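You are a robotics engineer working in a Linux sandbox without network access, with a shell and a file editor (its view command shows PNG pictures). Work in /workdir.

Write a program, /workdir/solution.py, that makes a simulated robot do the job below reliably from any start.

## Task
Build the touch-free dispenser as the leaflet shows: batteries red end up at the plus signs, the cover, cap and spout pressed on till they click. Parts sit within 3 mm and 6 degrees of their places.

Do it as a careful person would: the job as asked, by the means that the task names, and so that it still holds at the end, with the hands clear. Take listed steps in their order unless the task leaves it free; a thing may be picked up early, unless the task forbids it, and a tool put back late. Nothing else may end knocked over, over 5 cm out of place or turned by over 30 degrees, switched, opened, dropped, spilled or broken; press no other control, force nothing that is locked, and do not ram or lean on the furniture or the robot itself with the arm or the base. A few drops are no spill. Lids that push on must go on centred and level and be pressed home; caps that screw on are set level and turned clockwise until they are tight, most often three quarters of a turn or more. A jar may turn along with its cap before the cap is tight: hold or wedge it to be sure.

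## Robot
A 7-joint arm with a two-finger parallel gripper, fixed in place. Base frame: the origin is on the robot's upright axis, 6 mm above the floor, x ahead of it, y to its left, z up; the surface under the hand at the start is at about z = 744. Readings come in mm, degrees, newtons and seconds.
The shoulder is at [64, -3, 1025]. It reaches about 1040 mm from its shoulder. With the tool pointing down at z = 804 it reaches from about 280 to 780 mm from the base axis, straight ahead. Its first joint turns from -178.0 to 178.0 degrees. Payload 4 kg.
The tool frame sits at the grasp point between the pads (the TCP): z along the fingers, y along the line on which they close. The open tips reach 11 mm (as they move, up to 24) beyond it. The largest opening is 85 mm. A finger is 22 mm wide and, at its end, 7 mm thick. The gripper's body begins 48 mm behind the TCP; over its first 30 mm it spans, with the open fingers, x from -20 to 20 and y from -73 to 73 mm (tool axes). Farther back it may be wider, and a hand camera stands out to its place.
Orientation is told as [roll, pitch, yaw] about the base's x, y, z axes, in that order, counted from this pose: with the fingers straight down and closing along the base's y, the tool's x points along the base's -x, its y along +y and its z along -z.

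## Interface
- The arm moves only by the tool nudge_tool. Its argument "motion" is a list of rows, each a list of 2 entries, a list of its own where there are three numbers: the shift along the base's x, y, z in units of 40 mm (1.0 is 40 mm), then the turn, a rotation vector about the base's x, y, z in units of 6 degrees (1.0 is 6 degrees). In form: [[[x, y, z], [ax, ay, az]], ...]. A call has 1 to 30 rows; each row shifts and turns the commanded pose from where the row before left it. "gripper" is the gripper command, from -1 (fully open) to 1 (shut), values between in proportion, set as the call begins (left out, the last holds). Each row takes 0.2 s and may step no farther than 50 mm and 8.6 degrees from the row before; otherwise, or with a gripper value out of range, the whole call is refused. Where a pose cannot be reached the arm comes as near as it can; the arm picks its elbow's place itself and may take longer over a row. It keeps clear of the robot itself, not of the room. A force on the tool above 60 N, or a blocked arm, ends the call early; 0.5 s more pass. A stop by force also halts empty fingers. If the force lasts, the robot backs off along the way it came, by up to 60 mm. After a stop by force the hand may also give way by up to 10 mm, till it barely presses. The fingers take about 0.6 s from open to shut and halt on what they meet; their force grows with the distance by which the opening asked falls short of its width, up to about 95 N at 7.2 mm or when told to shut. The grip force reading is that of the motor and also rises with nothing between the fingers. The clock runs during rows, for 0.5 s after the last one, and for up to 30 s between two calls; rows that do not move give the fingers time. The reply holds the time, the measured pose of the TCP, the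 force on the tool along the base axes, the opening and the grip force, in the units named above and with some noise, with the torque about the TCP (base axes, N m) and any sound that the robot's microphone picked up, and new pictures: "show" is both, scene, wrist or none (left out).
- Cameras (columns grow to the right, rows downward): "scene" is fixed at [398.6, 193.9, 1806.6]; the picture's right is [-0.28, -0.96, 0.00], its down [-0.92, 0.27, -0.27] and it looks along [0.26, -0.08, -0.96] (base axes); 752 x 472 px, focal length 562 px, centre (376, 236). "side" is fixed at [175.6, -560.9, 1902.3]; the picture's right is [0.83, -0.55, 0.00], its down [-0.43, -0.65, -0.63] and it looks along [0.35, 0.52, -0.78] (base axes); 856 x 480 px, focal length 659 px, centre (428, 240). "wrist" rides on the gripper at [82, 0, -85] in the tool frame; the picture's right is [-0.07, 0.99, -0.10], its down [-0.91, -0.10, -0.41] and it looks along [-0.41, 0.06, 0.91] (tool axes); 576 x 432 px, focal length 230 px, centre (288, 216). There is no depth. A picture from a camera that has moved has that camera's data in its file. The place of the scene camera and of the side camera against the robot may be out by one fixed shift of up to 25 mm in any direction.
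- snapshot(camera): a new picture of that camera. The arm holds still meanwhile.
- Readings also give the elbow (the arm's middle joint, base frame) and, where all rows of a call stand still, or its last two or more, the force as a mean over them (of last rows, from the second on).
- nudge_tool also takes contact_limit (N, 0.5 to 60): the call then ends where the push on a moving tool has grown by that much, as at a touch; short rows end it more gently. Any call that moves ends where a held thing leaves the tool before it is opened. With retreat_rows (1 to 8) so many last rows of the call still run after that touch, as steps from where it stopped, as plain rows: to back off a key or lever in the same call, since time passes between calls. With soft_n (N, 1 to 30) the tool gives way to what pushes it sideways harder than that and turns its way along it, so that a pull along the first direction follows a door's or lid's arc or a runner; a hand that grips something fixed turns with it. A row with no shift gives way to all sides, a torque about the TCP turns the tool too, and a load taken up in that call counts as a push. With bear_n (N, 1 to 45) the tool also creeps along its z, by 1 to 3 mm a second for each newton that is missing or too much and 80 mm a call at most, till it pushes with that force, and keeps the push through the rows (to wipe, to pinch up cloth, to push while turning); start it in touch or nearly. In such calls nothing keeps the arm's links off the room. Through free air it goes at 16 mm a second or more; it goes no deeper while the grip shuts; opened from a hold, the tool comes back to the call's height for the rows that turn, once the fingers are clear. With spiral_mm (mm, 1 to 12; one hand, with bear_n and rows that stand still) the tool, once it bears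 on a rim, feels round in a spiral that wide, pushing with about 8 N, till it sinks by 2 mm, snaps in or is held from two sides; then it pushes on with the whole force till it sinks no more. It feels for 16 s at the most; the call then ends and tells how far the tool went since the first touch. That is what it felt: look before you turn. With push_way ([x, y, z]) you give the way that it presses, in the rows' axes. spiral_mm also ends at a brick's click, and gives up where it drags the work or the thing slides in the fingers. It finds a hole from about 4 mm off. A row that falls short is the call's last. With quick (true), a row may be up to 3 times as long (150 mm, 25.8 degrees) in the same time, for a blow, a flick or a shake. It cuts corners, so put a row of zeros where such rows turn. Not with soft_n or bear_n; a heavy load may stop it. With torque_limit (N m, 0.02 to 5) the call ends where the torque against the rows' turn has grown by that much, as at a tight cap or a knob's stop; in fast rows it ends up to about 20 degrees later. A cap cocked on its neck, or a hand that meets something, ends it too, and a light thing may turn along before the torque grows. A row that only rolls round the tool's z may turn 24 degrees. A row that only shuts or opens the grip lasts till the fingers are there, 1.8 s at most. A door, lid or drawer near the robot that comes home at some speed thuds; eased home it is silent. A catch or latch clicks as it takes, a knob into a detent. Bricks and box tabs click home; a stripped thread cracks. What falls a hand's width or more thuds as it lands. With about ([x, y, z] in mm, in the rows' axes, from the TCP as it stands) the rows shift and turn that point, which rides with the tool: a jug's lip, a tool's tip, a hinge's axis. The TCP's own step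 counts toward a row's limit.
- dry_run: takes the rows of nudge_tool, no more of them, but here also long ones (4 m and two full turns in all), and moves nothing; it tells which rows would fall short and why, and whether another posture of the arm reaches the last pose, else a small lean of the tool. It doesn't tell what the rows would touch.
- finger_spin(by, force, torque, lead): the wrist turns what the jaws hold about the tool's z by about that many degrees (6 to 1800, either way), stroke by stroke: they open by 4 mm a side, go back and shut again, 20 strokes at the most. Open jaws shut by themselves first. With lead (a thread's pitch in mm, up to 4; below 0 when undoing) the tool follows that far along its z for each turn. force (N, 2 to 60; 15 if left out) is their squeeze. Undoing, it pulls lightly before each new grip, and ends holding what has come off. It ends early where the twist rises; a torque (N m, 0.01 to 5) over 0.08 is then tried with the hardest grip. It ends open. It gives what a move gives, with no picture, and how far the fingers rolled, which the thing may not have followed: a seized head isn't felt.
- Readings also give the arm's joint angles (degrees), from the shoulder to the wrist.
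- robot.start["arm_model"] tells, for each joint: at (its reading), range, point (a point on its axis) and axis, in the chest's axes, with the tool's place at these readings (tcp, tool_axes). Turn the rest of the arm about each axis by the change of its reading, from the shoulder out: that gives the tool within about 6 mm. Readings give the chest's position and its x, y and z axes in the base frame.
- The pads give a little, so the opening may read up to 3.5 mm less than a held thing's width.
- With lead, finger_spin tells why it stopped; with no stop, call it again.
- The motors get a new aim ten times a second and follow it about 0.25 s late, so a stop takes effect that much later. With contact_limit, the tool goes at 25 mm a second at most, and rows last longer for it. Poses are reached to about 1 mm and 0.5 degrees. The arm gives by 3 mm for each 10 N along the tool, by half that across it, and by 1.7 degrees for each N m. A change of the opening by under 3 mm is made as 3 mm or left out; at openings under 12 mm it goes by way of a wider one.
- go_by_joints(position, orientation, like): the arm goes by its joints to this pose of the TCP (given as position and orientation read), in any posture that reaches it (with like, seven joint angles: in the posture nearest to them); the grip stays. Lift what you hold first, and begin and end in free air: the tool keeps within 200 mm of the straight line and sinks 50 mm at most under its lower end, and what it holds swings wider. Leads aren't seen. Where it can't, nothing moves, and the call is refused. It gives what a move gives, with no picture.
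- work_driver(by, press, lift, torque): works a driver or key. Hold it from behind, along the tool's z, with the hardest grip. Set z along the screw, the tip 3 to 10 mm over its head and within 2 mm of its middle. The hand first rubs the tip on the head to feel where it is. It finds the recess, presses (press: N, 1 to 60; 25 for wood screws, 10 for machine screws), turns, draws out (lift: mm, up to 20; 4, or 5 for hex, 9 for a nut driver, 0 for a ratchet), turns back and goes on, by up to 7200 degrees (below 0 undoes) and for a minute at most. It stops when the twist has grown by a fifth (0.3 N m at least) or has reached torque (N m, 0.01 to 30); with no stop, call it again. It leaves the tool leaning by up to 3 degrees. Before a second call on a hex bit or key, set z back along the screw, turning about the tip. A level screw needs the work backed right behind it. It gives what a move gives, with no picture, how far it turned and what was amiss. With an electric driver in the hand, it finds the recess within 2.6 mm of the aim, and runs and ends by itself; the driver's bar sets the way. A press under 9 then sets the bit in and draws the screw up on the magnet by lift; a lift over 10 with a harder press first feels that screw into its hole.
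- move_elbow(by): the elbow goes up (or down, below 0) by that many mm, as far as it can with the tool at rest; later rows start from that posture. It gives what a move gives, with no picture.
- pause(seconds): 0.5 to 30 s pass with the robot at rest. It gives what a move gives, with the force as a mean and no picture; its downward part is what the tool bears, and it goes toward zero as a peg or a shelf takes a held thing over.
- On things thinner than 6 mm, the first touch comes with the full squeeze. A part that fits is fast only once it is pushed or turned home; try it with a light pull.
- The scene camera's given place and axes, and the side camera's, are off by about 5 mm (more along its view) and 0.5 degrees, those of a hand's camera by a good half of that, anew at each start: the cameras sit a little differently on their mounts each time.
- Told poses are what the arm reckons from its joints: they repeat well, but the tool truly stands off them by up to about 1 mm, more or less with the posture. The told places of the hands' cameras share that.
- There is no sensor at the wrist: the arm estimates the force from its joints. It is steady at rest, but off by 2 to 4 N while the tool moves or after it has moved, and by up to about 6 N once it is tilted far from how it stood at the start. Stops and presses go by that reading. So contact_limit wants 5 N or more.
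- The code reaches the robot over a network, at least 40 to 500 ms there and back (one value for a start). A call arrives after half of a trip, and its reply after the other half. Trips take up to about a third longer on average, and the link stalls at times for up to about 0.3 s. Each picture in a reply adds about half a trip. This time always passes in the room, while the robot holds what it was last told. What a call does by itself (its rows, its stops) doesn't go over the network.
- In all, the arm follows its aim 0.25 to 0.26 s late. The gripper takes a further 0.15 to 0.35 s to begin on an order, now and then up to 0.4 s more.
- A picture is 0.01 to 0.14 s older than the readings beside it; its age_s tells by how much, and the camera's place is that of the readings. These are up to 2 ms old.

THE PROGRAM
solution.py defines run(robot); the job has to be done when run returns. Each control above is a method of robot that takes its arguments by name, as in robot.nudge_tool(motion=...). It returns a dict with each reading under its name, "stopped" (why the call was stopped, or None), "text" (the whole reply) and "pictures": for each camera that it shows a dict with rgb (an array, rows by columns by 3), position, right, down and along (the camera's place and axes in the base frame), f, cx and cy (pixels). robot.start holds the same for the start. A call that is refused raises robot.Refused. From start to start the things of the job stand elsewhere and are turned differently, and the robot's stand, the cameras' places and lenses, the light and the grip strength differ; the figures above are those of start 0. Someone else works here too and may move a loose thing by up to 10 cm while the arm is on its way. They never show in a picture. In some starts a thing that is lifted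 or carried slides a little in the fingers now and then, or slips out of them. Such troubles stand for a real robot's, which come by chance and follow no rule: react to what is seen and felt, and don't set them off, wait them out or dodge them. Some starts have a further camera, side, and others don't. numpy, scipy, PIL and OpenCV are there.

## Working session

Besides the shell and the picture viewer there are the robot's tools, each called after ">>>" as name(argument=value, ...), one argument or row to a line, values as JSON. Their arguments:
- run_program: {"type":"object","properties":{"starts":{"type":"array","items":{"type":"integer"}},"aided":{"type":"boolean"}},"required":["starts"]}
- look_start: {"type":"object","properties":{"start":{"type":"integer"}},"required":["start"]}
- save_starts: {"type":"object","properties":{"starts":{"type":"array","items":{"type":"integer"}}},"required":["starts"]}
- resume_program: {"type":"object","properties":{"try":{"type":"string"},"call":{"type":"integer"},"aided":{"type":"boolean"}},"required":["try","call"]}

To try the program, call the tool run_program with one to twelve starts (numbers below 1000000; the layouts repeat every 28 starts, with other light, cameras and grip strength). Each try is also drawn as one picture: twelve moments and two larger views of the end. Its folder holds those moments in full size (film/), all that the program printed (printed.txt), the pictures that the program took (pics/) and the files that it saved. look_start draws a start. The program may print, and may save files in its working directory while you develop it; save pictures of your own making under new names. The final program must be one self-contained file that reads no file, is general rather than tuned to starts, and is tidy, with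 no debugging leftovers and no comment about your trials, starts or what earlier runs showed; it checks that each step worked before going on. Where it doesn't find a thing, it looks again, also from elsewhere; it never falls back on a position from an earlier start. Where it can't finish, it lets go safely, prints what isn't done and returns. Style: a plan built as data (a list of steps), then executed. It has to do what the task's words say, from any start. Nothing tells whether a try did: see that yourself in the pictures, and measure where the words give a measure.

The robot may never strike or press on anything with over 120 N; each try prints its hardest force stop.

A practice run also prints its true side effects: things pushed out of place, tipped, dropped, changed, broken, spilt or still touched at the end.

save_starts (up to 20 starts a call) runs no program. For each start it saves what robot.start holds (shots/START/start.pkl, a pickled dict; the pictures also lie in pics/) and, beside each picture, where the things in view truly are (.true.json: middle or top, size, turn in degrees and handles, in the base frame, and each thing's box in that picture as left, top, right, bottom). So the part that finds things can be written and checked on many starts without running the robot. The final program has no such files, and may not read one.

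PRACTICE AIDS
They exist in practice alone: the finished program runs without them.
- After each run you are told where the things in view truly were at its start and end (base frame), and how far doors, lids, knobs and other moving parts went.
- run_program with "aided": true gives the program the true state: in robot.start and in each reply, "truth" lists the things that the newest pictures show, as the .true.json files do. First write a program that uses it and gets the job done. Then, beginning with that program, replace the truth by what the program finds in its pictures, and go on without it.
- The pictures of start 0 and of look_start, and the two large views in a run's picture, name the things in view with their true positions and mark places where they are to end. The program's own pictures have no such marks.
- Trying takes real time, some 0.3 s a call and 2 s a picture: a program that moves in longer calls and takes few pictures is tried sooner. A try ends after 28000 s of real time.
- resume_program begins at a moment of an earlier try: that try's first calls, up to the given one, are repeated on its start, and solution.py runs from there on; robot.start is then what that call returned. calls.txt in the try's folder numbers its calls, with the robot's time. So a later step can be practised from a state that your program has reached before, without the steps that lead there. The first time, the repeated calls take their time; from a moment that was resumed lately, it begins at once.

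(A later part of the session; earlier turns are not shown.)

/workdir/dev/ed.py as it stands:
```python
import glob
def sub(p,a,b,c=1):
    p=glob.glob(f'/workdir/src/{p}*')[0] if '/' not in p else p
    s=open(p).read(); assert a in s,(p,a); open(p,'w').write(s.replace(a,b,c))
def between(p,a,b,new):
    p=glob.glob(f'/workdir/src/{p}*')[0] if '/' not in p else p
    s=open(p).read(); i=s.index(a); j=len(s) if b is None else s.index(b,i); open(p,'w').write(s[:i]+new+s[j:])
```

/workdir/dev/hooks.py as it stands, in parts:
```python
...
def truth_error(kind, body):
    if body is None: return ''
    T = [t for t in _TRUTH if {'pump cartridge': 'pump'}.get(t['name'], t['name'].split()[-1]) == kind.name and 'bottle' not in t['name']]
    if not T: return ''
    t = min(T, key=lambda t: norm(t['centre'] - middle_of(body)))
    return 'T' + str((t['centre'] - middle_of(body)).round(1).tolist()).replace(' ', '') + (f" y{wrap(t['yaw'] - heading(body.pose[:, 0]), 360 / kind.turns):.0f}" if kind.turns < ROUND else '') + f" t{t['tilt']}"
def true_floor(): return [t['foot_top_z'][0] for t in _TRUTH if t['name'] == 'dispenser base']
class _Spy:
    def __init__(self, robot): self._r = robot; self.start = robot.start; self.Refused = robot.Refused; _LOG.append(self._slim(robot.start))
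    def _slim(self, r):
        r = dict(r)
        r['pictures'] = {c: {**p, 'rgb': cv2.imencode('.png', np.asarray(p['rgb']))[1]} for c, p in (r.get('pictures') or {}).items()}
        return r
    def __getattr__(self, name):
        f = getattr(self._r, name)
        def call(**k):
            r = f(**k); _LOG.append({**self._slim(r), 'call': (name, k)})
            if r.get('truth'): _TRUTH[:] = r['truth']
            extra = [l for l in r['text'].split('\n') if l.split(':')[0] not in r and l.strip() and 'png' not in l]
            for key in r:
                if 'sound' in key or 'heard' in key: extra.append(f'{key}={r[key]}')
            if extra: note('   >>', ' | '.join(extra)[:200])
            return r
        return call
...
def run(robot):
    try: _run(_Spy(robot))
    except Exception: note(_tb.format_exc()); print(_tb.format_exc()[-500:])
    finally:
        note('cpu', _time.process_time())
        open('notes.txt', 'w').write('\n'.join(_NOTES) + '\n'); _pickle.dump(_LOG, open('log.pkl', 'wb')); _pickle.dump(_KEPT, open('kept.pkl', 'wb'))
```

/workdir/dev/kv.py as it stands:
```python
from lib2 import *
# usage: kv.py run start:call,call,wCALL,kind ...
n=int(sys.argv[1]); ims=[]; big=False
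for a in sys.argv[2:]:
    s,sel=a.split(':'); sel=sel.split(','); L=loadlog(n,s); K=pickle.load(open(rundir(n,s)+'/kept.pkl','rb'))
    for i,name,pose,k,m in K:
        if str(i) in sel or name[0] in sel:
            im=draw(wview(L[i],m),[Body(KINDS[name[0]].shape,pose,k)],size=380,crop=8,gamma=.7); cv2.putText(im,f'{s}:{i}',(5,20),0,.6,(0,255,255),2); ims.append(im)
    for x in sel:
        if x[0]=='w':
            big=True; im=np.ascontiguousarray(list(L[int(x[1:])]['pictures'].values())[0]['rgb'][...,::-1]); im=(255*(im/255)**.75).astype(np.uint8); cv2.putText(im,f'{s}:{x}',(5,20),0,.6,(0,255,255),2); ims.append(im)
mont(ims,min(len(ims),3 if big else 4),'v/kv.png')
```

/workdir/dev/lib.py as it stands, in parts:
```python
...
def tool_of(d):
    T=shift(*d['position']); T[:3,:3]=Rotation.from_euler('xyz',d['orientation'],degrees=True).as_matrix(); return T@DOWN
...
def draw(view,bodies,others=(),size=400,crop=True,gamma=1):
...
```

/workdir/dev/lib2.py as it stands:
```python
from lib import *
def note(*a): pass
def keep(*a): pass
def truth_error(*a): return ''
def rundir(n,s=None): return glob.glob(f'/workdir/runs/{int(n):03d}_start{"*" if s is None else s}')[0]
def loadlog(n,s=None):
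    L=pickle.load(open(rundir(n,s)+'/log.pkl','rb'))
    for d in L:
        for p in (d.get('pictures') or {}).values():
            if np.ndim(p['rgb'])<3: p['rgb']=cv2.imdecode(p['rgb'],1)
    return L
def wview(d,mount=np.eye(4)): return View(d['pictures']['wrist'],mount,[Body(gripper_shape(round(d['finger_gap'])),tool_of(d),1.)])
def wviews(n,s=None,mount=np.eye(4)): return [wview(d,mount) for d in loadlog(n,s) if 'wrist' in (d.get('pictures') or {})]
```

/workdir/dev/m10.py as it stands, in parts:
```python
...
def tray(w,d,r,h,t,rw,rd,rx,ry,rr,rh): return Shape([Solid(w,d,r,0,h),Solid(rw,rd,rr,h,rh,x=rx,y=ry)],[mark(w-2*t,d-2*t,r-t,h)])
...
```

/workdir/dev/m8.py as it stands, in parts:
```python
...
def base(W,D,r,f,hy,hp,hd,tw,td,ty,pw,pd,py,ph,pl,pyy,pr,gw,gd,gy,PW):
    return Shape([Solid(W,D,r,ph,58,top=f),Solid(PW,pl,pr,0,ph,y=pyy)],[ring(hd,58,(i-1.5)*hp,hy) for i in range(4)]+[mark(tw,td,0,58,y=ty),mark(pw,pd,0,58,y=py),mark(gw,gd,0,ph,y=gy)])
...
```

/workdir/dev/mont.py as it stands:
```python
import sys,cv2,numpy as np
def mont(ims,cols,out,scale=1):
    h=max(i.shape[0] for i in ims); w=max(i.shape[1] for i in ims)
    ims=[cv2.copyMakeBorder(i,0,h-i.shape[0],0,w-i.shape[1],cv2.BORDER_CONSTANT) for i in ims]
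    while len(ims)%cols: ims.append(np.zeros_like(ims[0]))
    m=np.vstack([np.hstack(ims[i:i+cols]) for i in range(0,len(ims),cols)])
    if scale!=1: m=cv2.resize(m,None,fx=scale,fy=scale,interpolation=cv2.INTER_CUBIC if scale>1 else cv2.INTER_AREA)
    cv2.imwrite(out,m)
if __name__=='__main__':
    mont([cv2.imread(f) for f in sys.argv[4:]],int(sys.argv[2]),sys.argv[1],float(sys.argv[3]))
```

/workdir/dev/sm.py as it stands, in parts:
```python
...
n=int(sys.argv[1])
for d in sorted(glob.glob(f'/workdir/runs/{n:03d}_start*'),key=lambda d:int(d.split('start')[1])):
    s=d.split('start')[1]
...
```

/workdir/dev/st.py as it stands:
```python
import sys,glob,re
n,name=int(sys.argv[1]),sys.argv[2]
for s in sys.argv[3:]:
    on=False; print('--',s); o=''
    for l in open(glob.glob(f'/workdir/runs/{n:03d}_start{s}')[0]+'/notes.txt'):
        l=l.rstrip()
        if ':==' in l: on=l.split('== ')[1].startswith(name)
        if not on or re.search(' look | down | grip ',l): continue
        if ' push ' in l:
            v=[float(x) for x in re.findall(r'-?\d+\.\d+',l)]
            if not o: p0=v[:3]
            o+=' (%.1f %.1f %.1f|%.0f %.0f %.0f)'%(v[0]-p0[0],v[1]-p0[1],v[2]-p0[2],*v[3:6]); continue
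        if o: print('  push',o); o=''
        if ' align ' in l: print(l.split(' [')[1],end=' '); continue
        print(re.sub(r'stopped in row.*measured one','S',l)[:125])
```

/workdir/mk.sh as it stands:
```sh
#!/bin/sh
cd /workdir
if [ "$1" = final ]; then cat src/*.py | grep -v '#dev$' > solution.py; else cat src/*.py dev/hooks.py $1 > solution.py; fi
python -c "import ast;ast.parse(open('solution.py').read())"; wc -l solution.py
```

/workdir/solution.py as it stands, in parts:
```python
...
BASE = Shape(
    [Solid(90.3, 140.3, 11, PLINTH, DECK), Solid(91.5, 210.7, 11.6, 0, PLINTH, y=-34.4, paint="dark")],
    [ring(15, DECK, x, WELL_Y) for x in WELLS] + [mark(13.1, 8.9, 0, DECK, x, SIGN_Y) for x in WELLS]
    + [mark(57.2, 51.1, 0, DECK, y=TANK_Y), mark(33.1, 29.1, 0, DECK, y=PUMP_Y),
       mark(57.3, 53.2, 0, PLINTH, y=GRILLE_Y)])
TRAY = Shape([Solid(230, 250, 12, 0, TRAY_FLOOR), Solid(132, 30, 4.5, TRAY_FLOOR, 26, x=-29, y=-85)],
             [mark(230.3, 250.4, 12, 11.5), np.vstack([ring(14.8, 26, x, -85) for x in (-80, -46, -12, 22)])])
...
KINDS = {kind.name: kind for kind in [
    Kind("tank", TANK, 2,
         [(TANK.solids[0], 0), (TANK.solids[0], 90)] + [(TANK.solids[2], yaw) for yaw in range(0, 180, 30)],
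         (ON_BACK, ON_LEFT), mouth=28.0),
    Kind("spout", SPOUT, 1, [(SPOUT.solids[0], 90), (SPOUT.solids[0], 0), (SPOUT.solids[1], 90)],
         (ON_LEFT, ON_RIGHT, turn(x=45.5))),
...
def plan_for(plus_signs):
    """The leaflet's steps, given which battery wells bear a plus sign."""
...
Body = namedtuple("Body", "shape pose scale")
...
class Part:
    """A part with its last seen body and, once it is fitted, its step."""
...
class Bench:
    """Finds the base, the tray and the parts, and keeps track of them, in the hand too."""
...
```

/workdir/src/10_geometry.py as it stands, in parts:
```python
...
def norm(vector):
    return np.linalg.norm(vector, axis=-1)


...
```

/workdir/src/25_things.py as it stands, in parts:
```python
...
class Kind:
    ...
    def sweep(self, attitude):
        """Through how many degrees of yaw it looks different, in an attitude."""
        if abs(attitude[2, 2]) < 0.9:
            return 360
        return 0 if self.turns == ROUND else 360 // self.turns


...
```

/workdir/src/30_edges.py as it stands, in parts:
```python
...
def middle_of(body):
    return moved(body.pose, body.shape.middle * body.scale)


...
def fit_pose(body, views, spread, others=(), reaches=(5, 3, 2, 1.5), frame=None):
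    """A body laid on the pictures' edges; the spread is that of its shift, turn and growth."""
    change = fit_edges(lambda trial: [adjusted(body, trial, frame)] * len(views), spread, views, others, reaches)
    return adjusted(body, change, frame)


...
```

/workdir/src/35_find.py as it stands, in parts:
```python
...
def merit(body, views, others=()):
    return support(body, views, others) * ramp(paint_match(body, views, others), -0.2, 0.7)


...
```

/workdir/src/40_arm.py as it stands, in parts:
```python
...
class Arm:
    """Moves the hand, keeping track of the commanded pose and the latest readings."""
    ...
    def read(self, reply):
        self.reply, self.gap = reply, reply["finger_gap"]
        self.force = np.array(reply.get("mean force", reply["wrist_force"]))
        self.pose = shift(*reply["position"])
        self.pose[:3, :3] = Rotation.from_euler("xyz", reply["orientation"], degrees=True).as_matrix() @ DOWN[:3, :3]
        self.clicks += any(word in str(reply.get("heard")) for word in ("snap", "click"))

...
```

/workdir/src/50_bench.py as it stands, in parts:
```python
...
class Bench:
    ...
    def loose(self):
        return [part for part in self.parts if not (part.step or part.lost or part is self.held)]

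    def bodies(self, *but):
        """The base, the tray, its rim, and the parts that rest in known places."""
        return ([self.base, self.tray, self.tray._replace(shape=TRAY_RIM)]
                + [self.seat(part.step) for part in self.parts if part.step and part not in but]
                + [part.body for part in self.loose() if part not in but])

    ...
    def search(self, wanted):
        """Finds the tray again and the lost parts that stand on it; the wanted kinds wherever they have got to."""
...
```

```bash
cd /workdir && export OMP_NUM_THREADS=1 PYTHONPATH=$PYTHONPATH:dev && python - <<'E'
import glob,re,collections
D=collections.defaultdict(list)
for f in sorted(glob.glob('runs/0[12][83]*/notes.txt')):
    if not re.search('018|023',f): continue
    s=f.split('start')[1].split('/')[0]; last=0
    for l in open(f):
        if ':==' in l: kind=re.search(r'(\w+) [\d.]+ (True|False)',l)[1]; last=0; pr=''
        if ' grip ' in l: g=float(l.split()[3])
        if ' push ' in l: last=float(re.findall(r'-?\d+\.\d+',l)[5])
        if 'PRESS' in l: pr='P(%.0f)'%last
        if 'snap' in l: D[kind].append('%s:%.0f/%.0f%s'%(s,last,g,pr))
for k,v in D.items(): print(k,*v)
E
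python dev/st.py 23 cover 20; python dev/st.py 23 spout 10; python dev/kv.py 23 4:403,425,446 12:284,305 20:cover
```

```text
cover 11:22/36 13:26/48 16:11/44 23:18/48 5:24/54 7:30/64 10:6/37 12:6/52 14:7/53 17:30/48 18:8/20 19:15/65 22:13/60 3:7/28 4:23/44 6:32/70 9:16/37
cap 11:33/36P(29) 13:35/48P(36) 16:20/69 23:37/48P(35) 5:35/54 7:17/50 10:37/37P(27) 12:16/41 14:23/41 17:6/83 18:9/20 19:4/52 20:17/60 22:37/48P(36) 3:16/28 4:12/35 6:4/68 9:10/37
spout 11:21/37 13:22/48 16:0/69 23:0/48 5:0/54 7:35/62 10:35/37P(29) 12:29/39P(23) 14:0/53 17:34/81 18:5/20 19:16/51 20:8/60 22:0/48 3:16/28 4:28/34P(26) 6:9/68 9:0/38
-- 20
97:== cover cover 2.71 True lean 3.87 w 22.61 t 243.20
107: lift [0.50 2.80 -0.20]
109: held 0.69 [-0.02 -0.01 0.14] [-0.01 0.14 0.07] T[-2.5,-0.6,0.0] y-0 t4 22.90
0.30 -0.40] 0.30 -0.20] -0.30 0.30] -0.40 0.30] 115: in 1.16 of 10.86 True [1.10 0.90 -0.10] 0
  push  (0.0 0.0 0.0|-1 2 6) (0.1 -0.2 -0.1|-2 2 10) (0.0 -0.4 -0.2|-4 1 15) (0.0 -0.4 -0.3|-4 0 16) (0.3 -0.8 -0.6|-6 1 23) (0.3 -0.6 -0.7|-5 -0 27) (0.3 -0.6 -0.7|-7 -0 30) (0.3 -0.6 -0.8|-6 0 34) (0.3 -0.7 -0.9|-5 0 38) (0.4 -0.7 -1.0|-6 -0 42)
129: seated 0.81 [-0.32 1.04 -0.24] [-0.08 0.89 0.02] T[-2.6,0.8,1.2] y0 t0
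132: PRESS 0.49 [-0.21 1.05 -0.24]
  push  (0.0 0.0 0.0|-1 0 5) (0.0 0.0 -0.1|-3 0 10) (0.0 0.0 -0.2|-4 0 15) (0.2 0.0 -0.3|-6 0 20) (0.2 0.0 -0.3|-7 -0 25) (0.1 0.1 -0.2|-6 -0 29) (0.1 0.1 -0.2|-7 1 33) (0.0 0.2 -0.2|-8 1 38) (0.1 0.1 -0.3|-7 2 42) (0.1 0.1 -0.3|-8 2 45) (0.0 0.1 -0.3|-9 2 51) (0.2 0.1 -0.3|-9 -0 54)
147: seated 0.80 [-0.22 1.09 1.14] [2.58 0.53 0.07] T[-2.6,0.8,1.2] y0 t0
-- 10
271:== spout spout 0.56 True lean 2.94 w 23.06 t 642.90
281: lift [-0.90 -0.50 -1.50]
283: held 0.81 [0.39 -0.01 -0.32] [-0.20 -0.18 -0.43] T[1.0,-0.3,0.5] y1 t2 22.80
283: host 0.55 [0.08 0.05 -0.01]
-0.35 -0.82] 0.05 -0.09] 286: in 0.47 of 13.63 True [0.80 0.00 1.40] 2
  push  (0.0 0.0 0.0|-1 1 7) (0.0 0.2 -0.1|-3 0 13) (0.0 0.1 -0.2|-4 1 18) (-0.1 0.5 -0.3|-4 -1 23) (-0.1 0.4 -0.4|-5 -0 29)
295: seated 0.79 [-0.56 0.07 -0.65] [-0.30 -1.04 0.07] T[-2.9,1.4,-1.0] y0 t6
298: PRESS 2.30 [-1.22 0.30 -0.09]
  push  (0.0 0.0 0.0|2 -1 5) (1.3 -0.8 -0.5|2 -2 10) (1.9 -1.2 -0.6|2 -1 14) (1.6 -1.2 -0.8|2 -2 20) (1.9 -0.9 -0.9|2 -3 24) (2.4 -0.7 -1.0|3 -3 29) (2.4 -0.8 -1.3|3 -3 35)
306:   >> heard=snap
  push  (0.0 0.0 0.0|6 -4 35)
309: seated 0.84 [0.48 0.13 -0.06] [0.13 0.20 -0.06] T[1.1,0.4,1.0] y-1 t0
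310:cpu 80.63
```

View /workdir/v/kv.png

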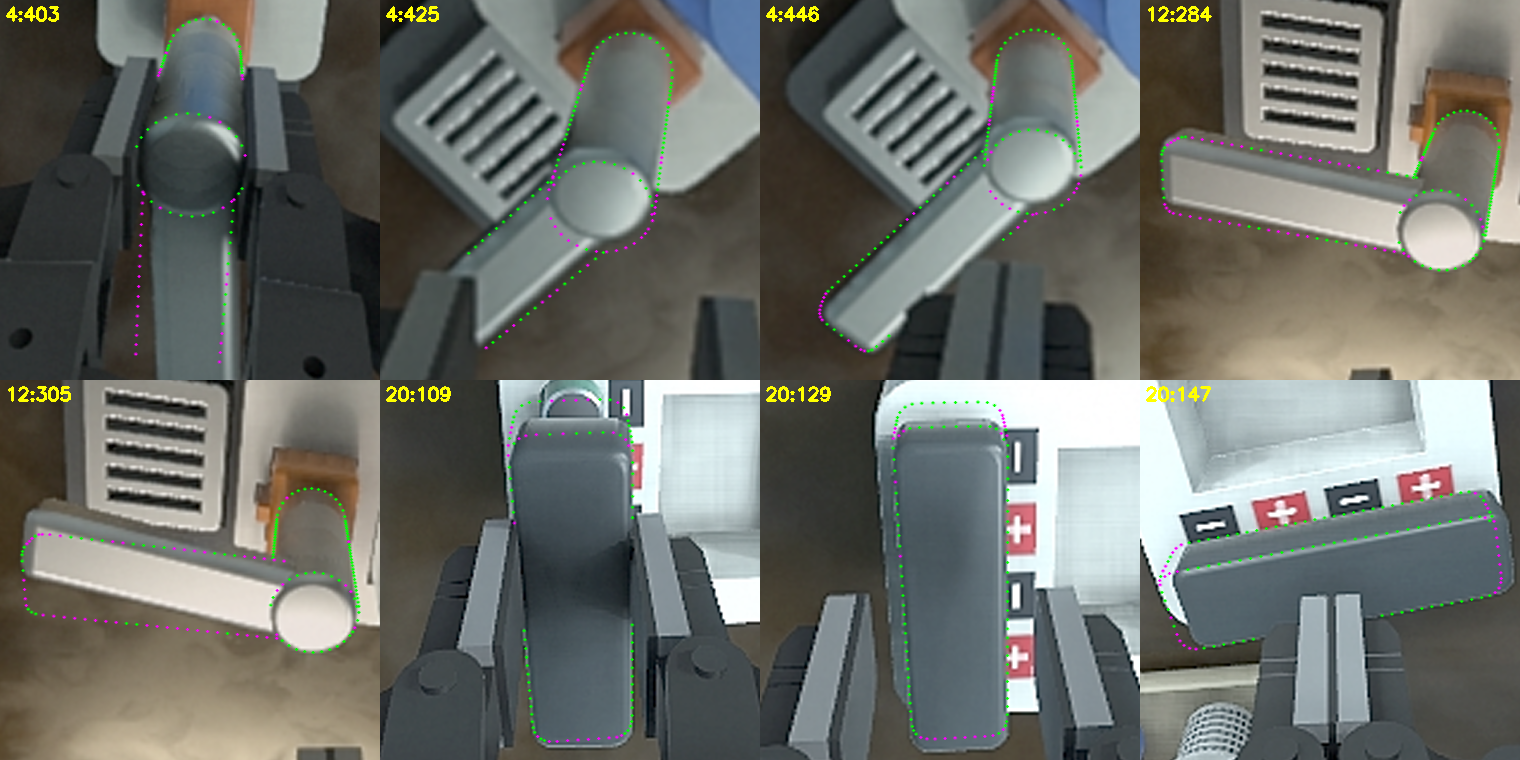

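```bash
cd /workdir && export OMP_NUM_THREADS=1 PYTHONPATH=$PYTHONPATH:dev && cat > dev/he.py <<'E'
import glob,re,sys
kinds=sys.argv[1].split(',')
for kind in kinds:
  print(kind)
  for n in sys.argv[2:]:
   for f in sorted(glob.glob(f'runs/{int(n):03d}*/notes.txt')):
    s=f.split('start')[1].split('/')[0]; o=[]; k=''
    for l in open(f):
        if ':==' in l:
            k=re.search(r'(\w+) [\d.]+ (True|False)',l)[1]
            if k==kind: o.append('| L'+re.search(r'lean (\d+)',l)[1])
        m=re.search(r'^(\d+): (look|held|SLID) ([\d.]+).* T\[(.*?)\]( y\S+)? (t\d+)',l)
        if k==kind and m: o.append((m[1]+':' if m[2]!='look' else '')+m[2][0]+m[3][1:]+' '+m[4].replace('0.','.')+(m[5] or '')+m[6])
    print(' ',s,*o)
E
python dev/he.py cover,spout 18 23
```

```text
cover
  11 | L3 l.94 .3,-.5,-.1 y0t0 l.95 .7,-.5,-.2 y0t0 109:h.78 .5,-.3,-1.1 y0t3
  13 | L2 l.71 .1,-.1,-.2 y-0t0 l.95 .1,.6,-.2 y-0t0 115:h.80 .3,.2,.1 y-0t3
  16 | L5 l.81 -.3,-.8,1.5 y-0t0 l.88 1.8,.5,1.5 y-1t0 107:h.73 .5,.9,.6 y-0t1
  23 | L1 l.88 .6,-.1,.3 y0t0 l.80 .5,-.8,.2 y-0t0 115:h.89 -.5,-1.0,-.4 y-0t2
  5 | L0 l.82 .7,.0,.2 y-0t0 l.72 1.3,.3,.2 y-0t0 141:h.72 -.1,.8,-.9 y-0t0
  7 | L6 l.79 .5,-1.3,-1.0 y-0t0 l.20 -7.7,29.0,-1.0 y0t0 | L0 l.69 -.9,-.5,-.7 y-2t0 l.86 -1.3,.4,-.8 y-0t0 144:S.74 -.1,-.9,-1.3 y-1t0
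  10 | L5 l.86 .1,.6,.7 y-0t0 l.90 .1,.6,.6 y-1t0 108:h.86 -.1,-.6,.4 y0t2
  12 | L7 l.81 .2,-.5,.4 y0t0 l.84 -.1,-.3,.4 y-0t0 110:h.77 .2,.8,-.5 y0t1
  14 | L6 l.76 -.0,1.0,.1 y-0t0 l.85 .0,.5,.1 y-1t0 111:S.74 .6,.6,-.4 y0t3
  17 | L3 l.74 -.4,-.2,-.1 y-0t0 l.90 -.7,-.4,-.1 y0t0 107:h.81 .6,-.9,-1.3 y1t4
  18 | L12 l.86 .2,.5,-.8 y-1t0 l.75 .2,.4,-.8 y-1t0 119:h.65 -.4,-1.6,-1.0 y-0t0
  19 | L2 l.88 .3,-.6,-.3 y-0t0 l.96 .3,-.6,-.2 y-0t0 107:h.79 .0,.4,-1.0 y0t1
  20 | L3 l.82 -1.5,-.8,1.5 y0t0 l.83 -3.2,-1.0,1.4 y0t0 109:h.69 -2.5,-.6,.0 y-0t4
  22 | L6 l.84 -.1,-1.2,.4 y1t0 l.88 .0,-.6,.4 y1t0 109:h.88 .1,-.5,-.3 y0t2
  3 | L13 l.95 -.2,-1.0,.6 y-0t0 l.07 16.7,-33.5,.6 y-3t0 | L6 l.97 .8,-.4,.4 y-0t0 l.84 .9,-.2,.4 y-0t0 131:h.92 .4,-.3,-1.6 y0t2
  4 | L5 l.97 -.1,.2,.3 y-0t0 l.00 .1,.4,.3 y-0t0 117:h.94 .4,-.2,.2 y-0t2
  6 | L18 l.97 .8,.6,-.0 y-1t0 l.92 .3,.7,.0 y-0t0 109:h.64 -1.4,-.6,-1.6 y0t2
  9 | L4 l.78 -.6,-.1,1.3 y-1t0 l.80 2.0,.6,1.2 y-1t0 112:h.92 .4,-1.0,.9 y0t2
spout
  11 | L8 l.87 .0,-.1,-.3 y-0t4 l.86 .4,-.6,-.3 y-0t4 302:h.75 .5,-.3,.2 y-0t1
  13 | L2 l.76 .9,-1.8,.7 y0t5 l.75 1.1,-1.7,.7 y0t5 285:h.72 1.4,-.1,.9 y-0t2
  16 | L14 l.66 .5,-.4,-.1 y1t4 l.65 .4,-.5,-.0 y2t4 283:h.62 .2,-.4,.8 y1t1
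  23 | L20 l.68 .5,-1.1,-.1 y-0t4 l.83 .4,-.5,-.1 y0t4 296:h.64 -.4,-1.1,-.7 y0t2 | L36 l.58 -.5,-2.5,-2.6 y2t6 l.46 -1.1,-3.1,-2.6 y3t6 | L35 l.68 -.4,-2.2,-.8 y2t6 l.59 -.4,-2.5,-.8 y2t6 331:h.65 .3,.8,.4 y0t1 | L18 l.64 -1.8,-1.0,-1.3 y-1t7 l.58 -1.9,-1.5,-1.3 y-1t7 347:h.62 -.6,-.6,-.8 y-1t7
  5 | L2 l.83 .3,-.8,-.3 y-0t4 l.74 .4,-.1,-.3 y0t4 346:h.88 .5,-.0,.6 y1t2
  7 | L8 l.88 -.1,-.0,-1.2 y0t4 l.59 -.1,-.4,-1.2 y0t4 274:h.77 -.2,-.9,-.6 y1t1
  10 | L2 l.88 1.0,-.3,.7 y0t5 l.82 1.0,-.0,.7 y0t5 283:h.81 1.0,-.3,.5 y1t2
  12 | L8 l.64 .5,.4,.9 y1t4 l.83 .2,.9,.9 y0t4 265:h.91 .0,.7,.8 y-0t2
  14 | L14 l.67 .2,.4,-.1 y-0t5 l.87 1.8,.7,-.1 y-1t5 240:h.77 2.4,.3,.8 y-0t2
  17 | L2 l.89 -.6,-.9,.4 y1t4 l.86 -.9,-1.1,.5 y1t4 257:h.86 -.3,-.6,-.6 y1t1
  18 | L9 l.70 -.2,-.9,.1 y0t5 l.85 -.0,-.3,.1 y-1t5 280:h.85 -.4,.1,.6 y-1t1
  19 | L8 l.73 .0,-.7,-.6 y0t4 l.87 .2,-.6,-.7 y-0t4 308:h.84 -.5,.5,-.9 y-0t2
  20 | L15 l.88 .8,.5,1.2 y0t5 l.88 .8,.4,1.2 y1t5 343:h.79 .7,.2,1.7 y-0t1
  22 | L8 l.87 -.6,.4,-.4 y1t4 l.84 -.6,.5,-.3 y0t4 276:h.73 -.3,.4,.3 y0t1
  3 | L14 l.77 .6,-.3,1.2 y-0t5 l.85 1.1,-.2,1.2 y-0t5 280:h.80 .9,-.7,.9 y0t2
  4 | L14 l.77 .0,-.0,.1 y1t4 l.49 .5,.0,.1 y1t4 | L15 l.78 -.1,.0,.1 y0t4 l.65 -.1,.3,.1 y0t4 403:h.47 -.1,-2.2,-2.0 y6t1
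  6 | L8 l.77 .9,-.3,-.1 y1t4 l.92 1.0,-.1,-.0 y-0t4 242:h.61 -.2,.5,1.0 y-1t1
  9 | L8 l.81 -.2,.2,-.0 y0t4 l.77 .0,.0,-.0 y0t4 254:h.86 -.0,.5,.3 y-0t2
```

```bash
cd /workdir && export OMP_NUM_THREADS=1 PYTHONPATH=$PYTHONPATH:dev && python - <<'E'
from ed import *
sub('dev/hooks.py','''class _Spy:''','''_STATES, _BENCH = {}, []
_bench_init = Bench.__init__
def _new_bench(self, arm): _bench_init(self, arm); _BENCH[:] = [self]
Bench.__init__ = _new_bench
def _state(b):
    return dict(floor=b.floor, base=b.base[1:], tray=b.tray[1:], peg=b.peg, grip=b.grip, width=b.width, mount=b.arm.mount, opening=b.arm.opening,
                held=b.parts.index(b.held) if b.held else None, parts=[(p.kind.name, p.body[1:], p.lost, p.step and p.step.name) for p in b.parts])
def restore(b, s):
    steps = {step.name: step for step in plan_for([True, False, True, False])}
    b.floor, b.base, b.tray, b.peg, b.grip, b.width = s['floor'], Body(BASE, *s['base']), Body(TRAY, *s['tray']), s['peg'], s['grip'], s['width']
    b.arm.mount, b.arm.opening, b.parts = s['mount'], s['opening'], []
    for name, body, lost, step in s['parts']:
        p = Part(KINDS[name], Body(KINDS[name].shape, *body)); p.lost, p.step = lost, steps.get(step); b.parts.append(p)
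    b.held = None if s['held'] is None else b.parts[s['held']]
    return steps
class _Spy:''')
sub('dev/hooks.py','''            if r.get('truth')''','''            if _BENCH and _BENCH[0].parts: _STATES[len(_LOG) - 1] = _state(_BENCH[0])
            if r.get('truth')''')
sub('dev/hooks.py',"_pickle.dump(_KEPT, open('kept.pkl', 'wb'))","_pickle.dump(_KEPT, open('kept.pkl', 'wb')); _pickle.dump(_STATES, open('states.pkl', 'wb'))")
E
./mk.sh; cp solution.py dev/sol023.py
cat > dev/mkstates.py <<'E'
import sys,os,pickle,cv2,numpy as np,shutil
import sol023 as S
s=sys.argv[1]; d=f'/workdir/runs/023_start{s}'
L=pickle.load(open(d+'/log.pkl','rb'))
for r in L:
    for p in r['pictures'].values(): p['rgb']=cv2.imdecode(p['rgb'],1)
class R:
    Refused=KeyError; start=L[0]; i=0
    def __getattr__(s,name):
        def f(**k):
            R.i+=1; r=L[R.i]; assert r['call'][0]==name and len(k.get('motion',[]))==len(r['call'][1].get('motion',[])),R.i
            return r
        return f
os.makedirs(f'/tmp/rp{s}',exist_ok=True); os.chdir(f'/tmp/rp{s}'); S.run(R()); shutil.copy('states.pkl',d); print(s,R.i,len(L)); shutil.rmtree(f'/tmp/rp{s}')
E
echo 12 4 20 10 3 6 9 14 17 18 19 22 | xargs -n1 -P2 python dev/mkstates.py 2>&1 | grep -v -E "not where|built|fingers"
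```

```text
1647 solution.py
12 306 307
4 447 448
20 357 358
10 310 311
3 297 298
6 253 254
9 264 265
14 252 253
17 273 274
18 293 294
19 322 323
22 286 287
```

```bash
cd /workdir && export OMP_NUM_THREADS=1 PYTHONPATH=$PYTHONPATH:dev && sed -n '/== grille/,/== tank/p' runs/023_start4/notes.txt | grep -v -E " push |align|TROUB" | cut -c1-90 | head -40;  sed -n '/== grille/,/== tank/p' runs/023_start20/notes.txt | grep -v -E " push |align" | cut -c1-100
cat > dev/lib3.py <<'E'
import lib
from lib2 import *
_h=open('/workdir/dev/hooks.py').read(); exec(_h[_h.index('def restore'):_h.index('class _Spy')])
lib.note=lambda *a:None; lib.keep=lambda *a:None; lib.truth_error=lambda *a:''; lib.true_floor=lambda:0
import re,functools
class Run:
    def __init__(s,n,st):
        s.dir=rundir(n,st); s.L=pickle.load(open(s.dir+'/log.pkl','rb')); s.S=pickle.load(open(s.dir+'/states.pkl','rb')); s.N=open(s.dir+'/notes.txt').read().split('\n'); s.start=s.reply(0)
    def reply(s,i):
        for p in s.L[i]['pictures'].values():
            if np.ndim(p['rgb'])<3: p['rgb']=cv2.imdecode(p['rgb'],1)
        return s.L[i]
    def bench(s,i):
        b=Bench(Arm(s)); s.steps=restore(b,s.S[i]); b.arm.read(s.L[i]); b.arm.aim=b.arm.pose; return b
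    def view(s,i): return wview(s.reply(i),s.S[i]['mount'])
    def truth(s,i,kind,body):
        T=[t for t in s.L[i].get('truth',[]) if {'pump cartridge':'pump'}.get(t['name'],t['name'].split()[-1])==kind.name and 'bottle' not in t['name']]
        return min(T,key=lambda t:norm(t['centre']-middle_of(body)),default=None)
    def events(s,pat):
        kind=step=None
        for l in s.N:
            if ':==' in l: step,kind=re.search(r'== (.*) (\w+) [\d.]+ (True|False)',l).groups()[:2]
            if re.search(pat,l): yield int(l.split(':')[0]),KINDS.get(kind),step,l
def starts(n): return sorted(int(d.split('start')[1]) for d in glob.glob(f'/workdir/runs/{n:03d}_start*'))
E
cat > dev/f1.py <<'E'
from lib3 import *
ims=[]
for s,calls,k in ((4,(172,175,384),'grille grille spout'),(20,(213,227,230),'grille grille grille')):
    r=Run(23,s)
    for i,kk in zip(calls,k.split()):
        while 'wrist' not in r.L[i]['pictures']: i-=1
        b=r.bench(i); p=[p for p in b.parts if p.kind.name==kk][0]
        ims.append(draw(r.view(i),[p.body],b.bodies(p),size=450,crop=25,gamma=.8))
mont(ims,3,'v/kv.png')
E
python dev/f1.py
```

```text
169:== grille grille 4.43 False lean 17.62 w 50.70 t 374.10
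172: look 0.98 [0.08 0.85 -0.04] T[-0.0,-0.1,-0.2] y1 t0
175: look 0.00 [0.00 0.00 0.00] T[-0.0,-0.1,-0.2] y1 t0
184:seek grille 0.96 T[0.1,0.8,-0.4] y0 t0
188:spot [519.52 -113.65 747.29] 101.23 111.21
188:== grille grille 4.70 False lean 17.48 w 50.70 t 431.00
190: look 0.98 [-0.17 1.00 -0.04] T[0.2,-0.2,-0.4] y1 t0
193: look 0.00 [0.00 0.00 0.00] T[0.2,-0.2,-0.4] y1 t0
202:seek grille 0.96 T[-0.0,0.7,-0.8] y0 t0
206:spot [519.63 -113.58 747.29] 101.23 111.39
206:== grille grille 4.19 False lean 17.13 w 50.70 t 485.60
208: look 0.98 [-0.02 0.99 -0.04] T[0.0,-0.3,-0.8] y0 t0
211: look 0.27 [-0.67 -0.31 0.00] T[0.7,-0.0,-0.8] y0 t0
220:seek grille 0.97 T[-0.2,0.6,-0.0] y0 t0
224:spot [519.62 -113.60 747.29] 101.23 111.35
224:== grille grille 4.52 False lean 17.33 w 50.70 t 539.90
226: look 0.99 [-0.10 0.55 -0.03] T[-0.1,0.1,-0.0] y0 t0
229: look 0.22 [-0.02 -0.15 0.00] T[-0.0,0.2,-0.0] y-0 t0
238:seek grille 0.96 T[-0.0,0.7,-0.4] y0 t0
242:spot [519.56 -113.57 747.29] 101.23 111.28
242:== grille grille 4.45 False lean 17.63 w 50.70 t 594.60
244: look 0.99 [0.02 0.73 -0.04] T[-0.1,-0.1,-0.3] y0 t0
247: look 0.00 [0.00 0.00 0.00] T[-0.1,-0.1,-0.3] y0 t0
256:seek grille 0.97 T[-0.0,0.7,0.1] y0 t0
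260:spot [519.52 -113.65 747.29] 101.23 111.21
260:== grille grille 4.58 False lean 17.55 w 50.70 t 649.10
262: look 0.99 [0.11 0.43 -0.03] T[-0.1,0.3,0.1] y0 t0
265: look 0.24 [-0.38 -0.25 0.00] T[0.2,0.5,0.1] y-0 t0
274:seek grille 0.97 T[-0.2,0.7,0.4] y0 t0
278:spot [519.62 -113.64 747.29] 101.23 111.36
278:== grille grille 4.83 False lean 11.79 w 50.70 t 703.70
280: look 0.99 [-0.22 0.06 -0.04] T[-0.0,0.7,0.4] y0 t0
283: look 0.70 [0.23 0.19 0.00] T[-0.3,0.5,0.4] y0 t0
284: down [0.23 0.55 -0.48] False
285: grip -0.20 18.00 [-0.73 1.59 -1.13]
286: grip -0.20 34.60 [-0.77 1.57 -1.12]
287: lift [-0.30 0.00 -0.50]
290: held 0.90 [0.04 -0.15 -0.45] [0.10 0.10 0.02] T[0.1,-0.5,0.7] y-0 t1 50.50
294:== grille grille 2.90 True lean 0.19 w 54.60 t 739.30
297: look 0.96 [0.82 -0.83 0.01] T[0.2,0.0,0.2] y-0 t0
188:== grille grille 3.06 False lean 18.04 w 51.34 t 408.50
192: look 1.00 [0.17 0.93 0.05] T[0.3,0.5,2.2] y1 t0
195: look 1.00 [0.32 0.33 0.08] T[-0.0,0.2,2.1] y1 t0
196: down [-0.26 -0.09 -0.32] False
197: grip 0.16 35.10 [0.58 1.36 0.27]
198: grip -0.14 60.20 [0.59 1.43 0.32]
199: lift [-0.90 1.30 -1.20]
202: held 0.94 [-0.24 0.11 0.45] [0.04 0.30 0.09] T[1.1,0.9,1.4] y0 t1 51.20
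206:== grille grille 2.97 True lean 0.40 w 55.29 t 453.30
209: look 1.00 [0.67 0.35 0.01] T[-0.1,0.4,1.2] y1 t0
212: look 0.86 [-0.27 0.11 0.08] T[0.2,0.3,1.2] y1 t0
213: down [-0.20 -0.15 -0.76] False
214: grip -0.19 34.80 [0.00 -0.22 0.34]
215: grip -0.19 60.40 [0.27 -0.48 -0.07]
216: lift [-0.80 2.70 -1.40]
217:TROUBLE the grille is not in the fingers
225:seek grille 0.70 T[-184.0,-148.7,-2.3] y-73 t0
225:== grille grille 2.65 True lean 1.61 w 55.29 t 497.50
227: look 0.58 [-0.91 0.79 0.02] T[-183.1,-149.5,-2.3] y-73 t0
230: look 0.48 [0.04 -0.40 -0.01] T[-183.2,-149.1,-2.3] y-72 t0
230:TROUBLE the grille is not where it was
239:seek grille 0.62 T[-185.5,-109.1,-2.2] y-73 t0
239:seek grille 0.62 T[-185.5,-109.1,-2.2] y-73 t0
245:seek grille 0.97 T[1.4,-0.4,1.1] y-0 t0
245:== grille grille 3.28 True lean 0.19 w 55.29 t 559.90
247: look 1.00 [0.66 -0.64 -0.01] T[0.7,0.2,1.2] y0 t0
250: look 0.89 [-0.03 -0.03 0.02] T[0.7,0.2,1.1] y0 t0
251: down [0.16 -0.09 -0.28] False
252: grip -0.19 33.90 [0.72 0.45 0.03]
253: grip -0.19 60.20 [0.65 -0.06 -0.07]
254: lift [-0.20 0.60 -1.90]
257: held 0.63 [-0.09 0.08 0.86] [0.16 0.06 0.14] T[0.7,0.1,0.1] y0 t0 55.10
263: in 0.68 of 7.41 True [-0.10 2.10 0.00] 0
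266: seated 1.11 [-0.01 -0.04 -0.18] [3.42 0.44 0.09] T[0.5,0.4,0.5] y0 t0
266:== tank tank 2.33 True lean 18.06 w 55.29 t 622.30
```

View /workdir/v/kv.png

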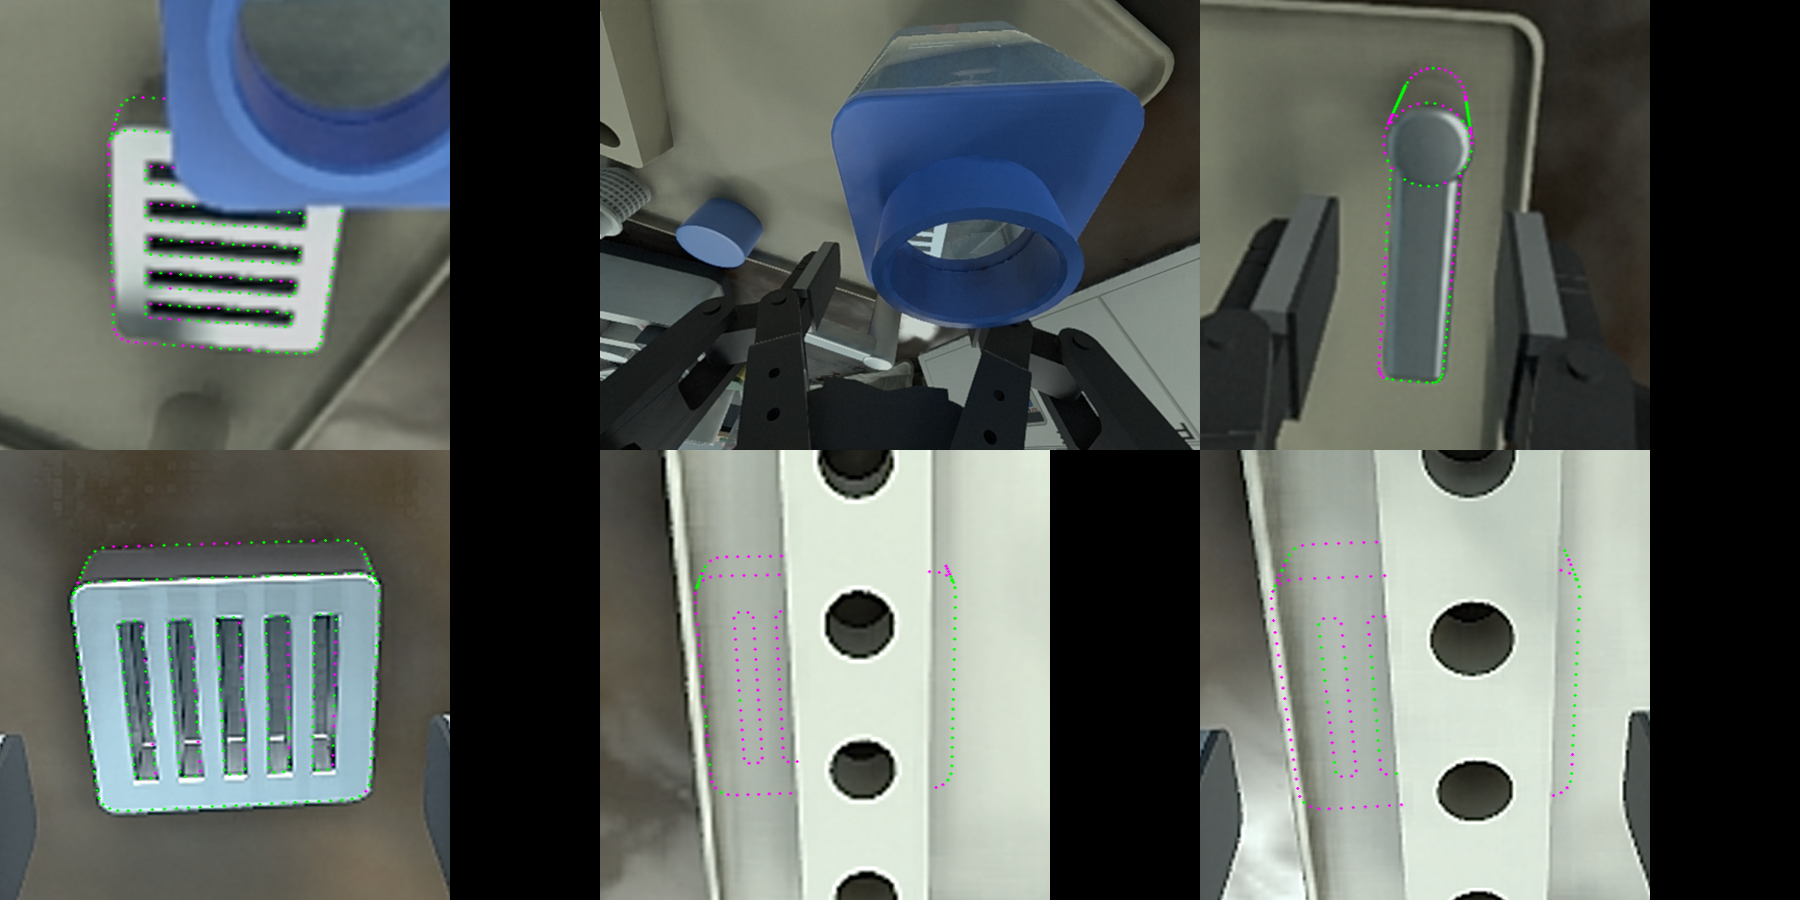

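```bash
cd /workdir && export OMP_NUM_THREADS=1 PYTHONPATH=$PYTHONPATH:dev && cat > dev/f2.py <<'E'
from lib3 import *
import collections
R=collections.defaultdict(lambda:collections.defaultdict(list))
for s in starts(23):
    r=Run(23,s); E=list(r.events(r':==| look | down '))
    for a,b,c in zip(E,E[1:],E[2:]):
        if ' look' in a[3] and ' look' in b[3] and ' down' in c[3]:
            be=r.bench(a[0]); kind=a[1]; tcp=np.array(r.L[c[0]]['position'])
            p=min((p for p in be.loose() if p.kind is kind),key=lambda p:norm(middle_of(p.body)[:2]-tcp[:2]))
            O=be.bodies(p); V=[r.view(a[0]),r.view(b[0])]; yw=3 if kind.sweep(p.body.pose) else .01
            T=r.truth(b[0],kind,p.body)
            if T is None: continue
            b1=fit_pose(p.body,V[:1],(2,2,.2,.3,.3,yw),O)
            alt={'survey':p.body,'first':b1,'now':fit_pose(b1,V[1:],(2,2,.2,.3,.3,yw),O),'joint':fit_pose(b1,V,(2,2,.2,.3,.3,yw),O),'jointz':fit_pose(b1,V,(2,2,1.5,.3,.3,yw),O),'jointz3':fit_pose(b1,V,(1,1,1,.3,.3,yw),O,(3,2,1.5))}
            for k,x in alt.items():
                e=T['centre']-middle_of(x); R[kind.name][k].append((e@tool_of(r.L[c[0]])[:3,0],e@tool_of(r.L[c[0]])[:3,1],e[2],merit(x,V[1:],O),s))
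for k,d in R.items():
    print(k)
    for m,v in d.items():
        v=np.array(v); print('  %-8s'%m,'rms',np.sqrt((v[:,:3]**2).mean(0)),'max',abs(v[:,:3]).max(0),'merit %.2f %.2f'%(v[:,3].mean(),v[:,3].min()))
E
python dev/f2.py; grep -h calib runs/023*/notes.txt | cut -c1-140
```

```text
battery
  survey   rms [0.58 0.66 0.76] max [1.47 1.97 1.43] merit 0.80 0.37
  first    rms [0.55 0.44 0.75] max [1.32 0.91 1.43] merit 0.88 0.68
  now      rms [0.49 0.45 0.75] max [1.09 1.15 1.43] merit 0.91 0.66
  joint    rms [0.5  0.44 0.75] max [1.18 1.04 1.44] merit 0.91 0.73
  jointz   rms [0.61 0.44 0.8 ] max [1.54 1.04 1.86] merit 0.91 0.71
  jointz3  rms [0.55 0.44 0.74] max [1.37 1.03 1.61] merit 0.91 0.72
cover
  survey   rms [0.4  0.57 0.69] max [0.81 1.31 1.49] merit 0.73 0.38
  first    rms [0.68 0.54 0.68] max [1.69 0.93 1.47] merit 0.83 0.64
  now      rms [1.22 0.43 0.66] max [3.35 0.65 1.44] merit 0.87 0.75
  joint    rms [0.73 0.46 0.64] max [1.62 0.67 1.38] merit 0.86 0.67
  jointz   rms [0.69 0.46 0.41] max [1.78 0.68 0.77] merit 0.87 0.74
  jointz3  rms [0.58 0.45 0.31] max [1.53 0.68 0.68] merit 0.87 0.75
pump
  survey   rms [0.64 0.53 0.84] max [1.7  1.05 2.21] merit 0.79 0.51
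  first    rms [0.67 0.22 0.83] max [1.56 0.45 2.19] merit 0.88 0.79
  now      rms [0.75 0.18 0.82] max [1.58 0.4  2.15] merit 0.92 0.83
  joint    rms [0.74 0.18 0.82] max [1.59 0.39 2.13] merit 0.92 0.82
  jointz   rms [0.73 0.17 0.86] max [1.24 0.39 1.4 ] merit 0.91 0.81
  jointz3  rms [0.71 0.17 0.77] max [1.28 0.35 1.46] merit 0.92 0.84
grille
  survey   rms [0.8  0.62 0.88] max [2.14 1.26 2.21] merit 0.68 0.48
  first    rms [0.53 0.37 0.87] max [1.24 0.96 2.16] merit 0.82 0.59
  now      rms [0.49 0.35 0.83] max [0.95 0.85 2.09] merit 0.88 0.70
  joint    rms [0.49 0.35 0.78] max [1.17 0.88 1.81] merit 0.89 0.70
  jointz   rms [0.6  0.35 0.86] max [1.4  0.83 1.51] merit 0.90 0.70
  jointz3  rms [0.59 0.35 0.83] max [1.38 0.83 1.48] merit 0.90 0.70
tank
  survey   rms [0.63 0.72 0.7 ] max [1.12 1.26 1.15] merit 0.68 0.43
  first    rms [0.54 0.53 0.73] max [0.98 0.82 1.32] merit 0.87 0.81
  now      rms [0.58 0.51 0.76] max [1.   0.89 1.46] merit 0.89 0.85
  joint    rms [0.56 0.51 0.78] max [0.93 0.86 1.56] merit 0.89 0.85
  jointz   rms [0.6  0.5  0.93] max [0.99 0.86 2.12] merit 0.90 0.85
  jointz3  rms [0.59 0.51 0.91] max [0.95 0.86 2.06] merit 0.90 0.85
strainer
  survey   rms [0.63 0.87 0.78] max [1.3  1.54 1.91] merit 0.57 0.39
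  first    rms [0.36 0.4  0.78] max [0.79 0.97 1.9 ] merit 0.88 0.71
  now      rms [0.38 0.37 0.74] max [1.05 0.95 1.84] merit 0.92 0.88
  joint    rms [0.36 0.37 0.74] max [0.94 0.94 1.8 ] merit 0.92 0.88
  jointz   rms [0.35 0.37 0.69] max [0.76 0.94 1.49] merit 0.93 0.89
  jointz3  rms [0.34 0.37 0.66] max [0.67 0.94 1.4 ] merit 0.93 0.89
cap
  survey   rms [0.62 0.72 0.81] max [1.26 1.38 2.02] merit 0.69 0.42
  first    rms [0.43 0.46 0.81] max [0.89 1.1  2.  ] merit 0.90 0.62
  now      rms [0.54 0.4  0.78] max [1.32 0.85 1.92] merit 0.95 0.83
  joint    rms [0.47 0.41 0.77] max [1.13 0.89 1.91] merit 0.94 0.78
  jointz   rms [0.31 0.4  0.75] max [0.55 0.91 1.67] merit 0.96 0.92
  jointz3  rms [0.32 0.4  0.71] max [0.56 0.9  1.56] merit 0.97 0.91
spout
  survey   rms [0.82 0.85 0.64] max [1.38 1.62 1.22] merit 0.70 0.39
  first    rms [0.67 0.5  0.65] max [1.1  1.11 1.23] merit 0.73 0.46
  now      rms [0.85 0.58 0.66] max [1.68 1.36 1.24] merit 0.83 0.65
  joint    rms [0.76 0.56 0.66] max [1.36 1.28 1.24] merit 0.83 0.50
  jointz   rms [1.39 0.49 1.89] max [2.57 1.26 3.76] merit 0.85 0.66
  jointz3  rms [0.94 0.53 1.2 ] max [1.51 1.27 2.1 ] merit 0.85 0.59
13:calib [-0.60 -1.25 3.68] [536.78 90.21 750.35] 1.05 [1.00 0.96 0.95 0.97 0.99] [751.00]
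13:calib [0.93 -0.38 -1.63] [675.83 125.58 756.85] 1.07 [0.96 0.87 0.87 0.99 0.92] [758.00]
13:calib [0.46 2.19 -0.18] [713.64 110.88 753.49] 1.05 [1.00 0.96 0.97 0.95 0.98] [754.00]
13:calib [-0.92 -1.15 -1.72] [655.48 -39.51 756.97] 1.00 [0.98 0.98 0.98 1.00 0.97] [757.00]
13:calib [0.30 0.68 -6.87] [646.84 76.74 747.57] 0.97 [1.00 0.97 0.97 0.95 0.99] [747.00]
13:calib [-2.85 0.76 -5.75] [453.81 -442.11 749.37] 0.94 [0.91 0.96 0.88 0.98 0.93] [749.00]
13:calib [0.67 2.86 -3.85] [629.92 -58.26 746.39] 0.99 [0.96 0.96 0.93 0.85 0.91] [748.00]
13:calib [-0.06 0.56 3.45] [647.44 -2.78 758.20] 0.94 [0.93 0.94 0.92 0.98 0.86] [758.00]
13:calib [2.44 0.25 -0.56] [180.27 -620.32 755.73] 0.96 [1.00 0.97 0.88 0.96 0.94] [756.00]
13:calib [0.01 3.70 -5.08] [657.52 -245.04 747.29] 0.97 [0.99 1.00 0.96 0.96 1.00] [748.00]
13:calib [0.12 3.79 0.95] [643.26 56.67 742.49] 1.04 [0.92 0.93 0.92 0.91 0.89] [742.00]
13:calib [1.50 -0.85 -1.72] [663.63 214.01 755.42] 1.03 [0.98 1.00 0.91 0.85 0.91] [756.00]
```

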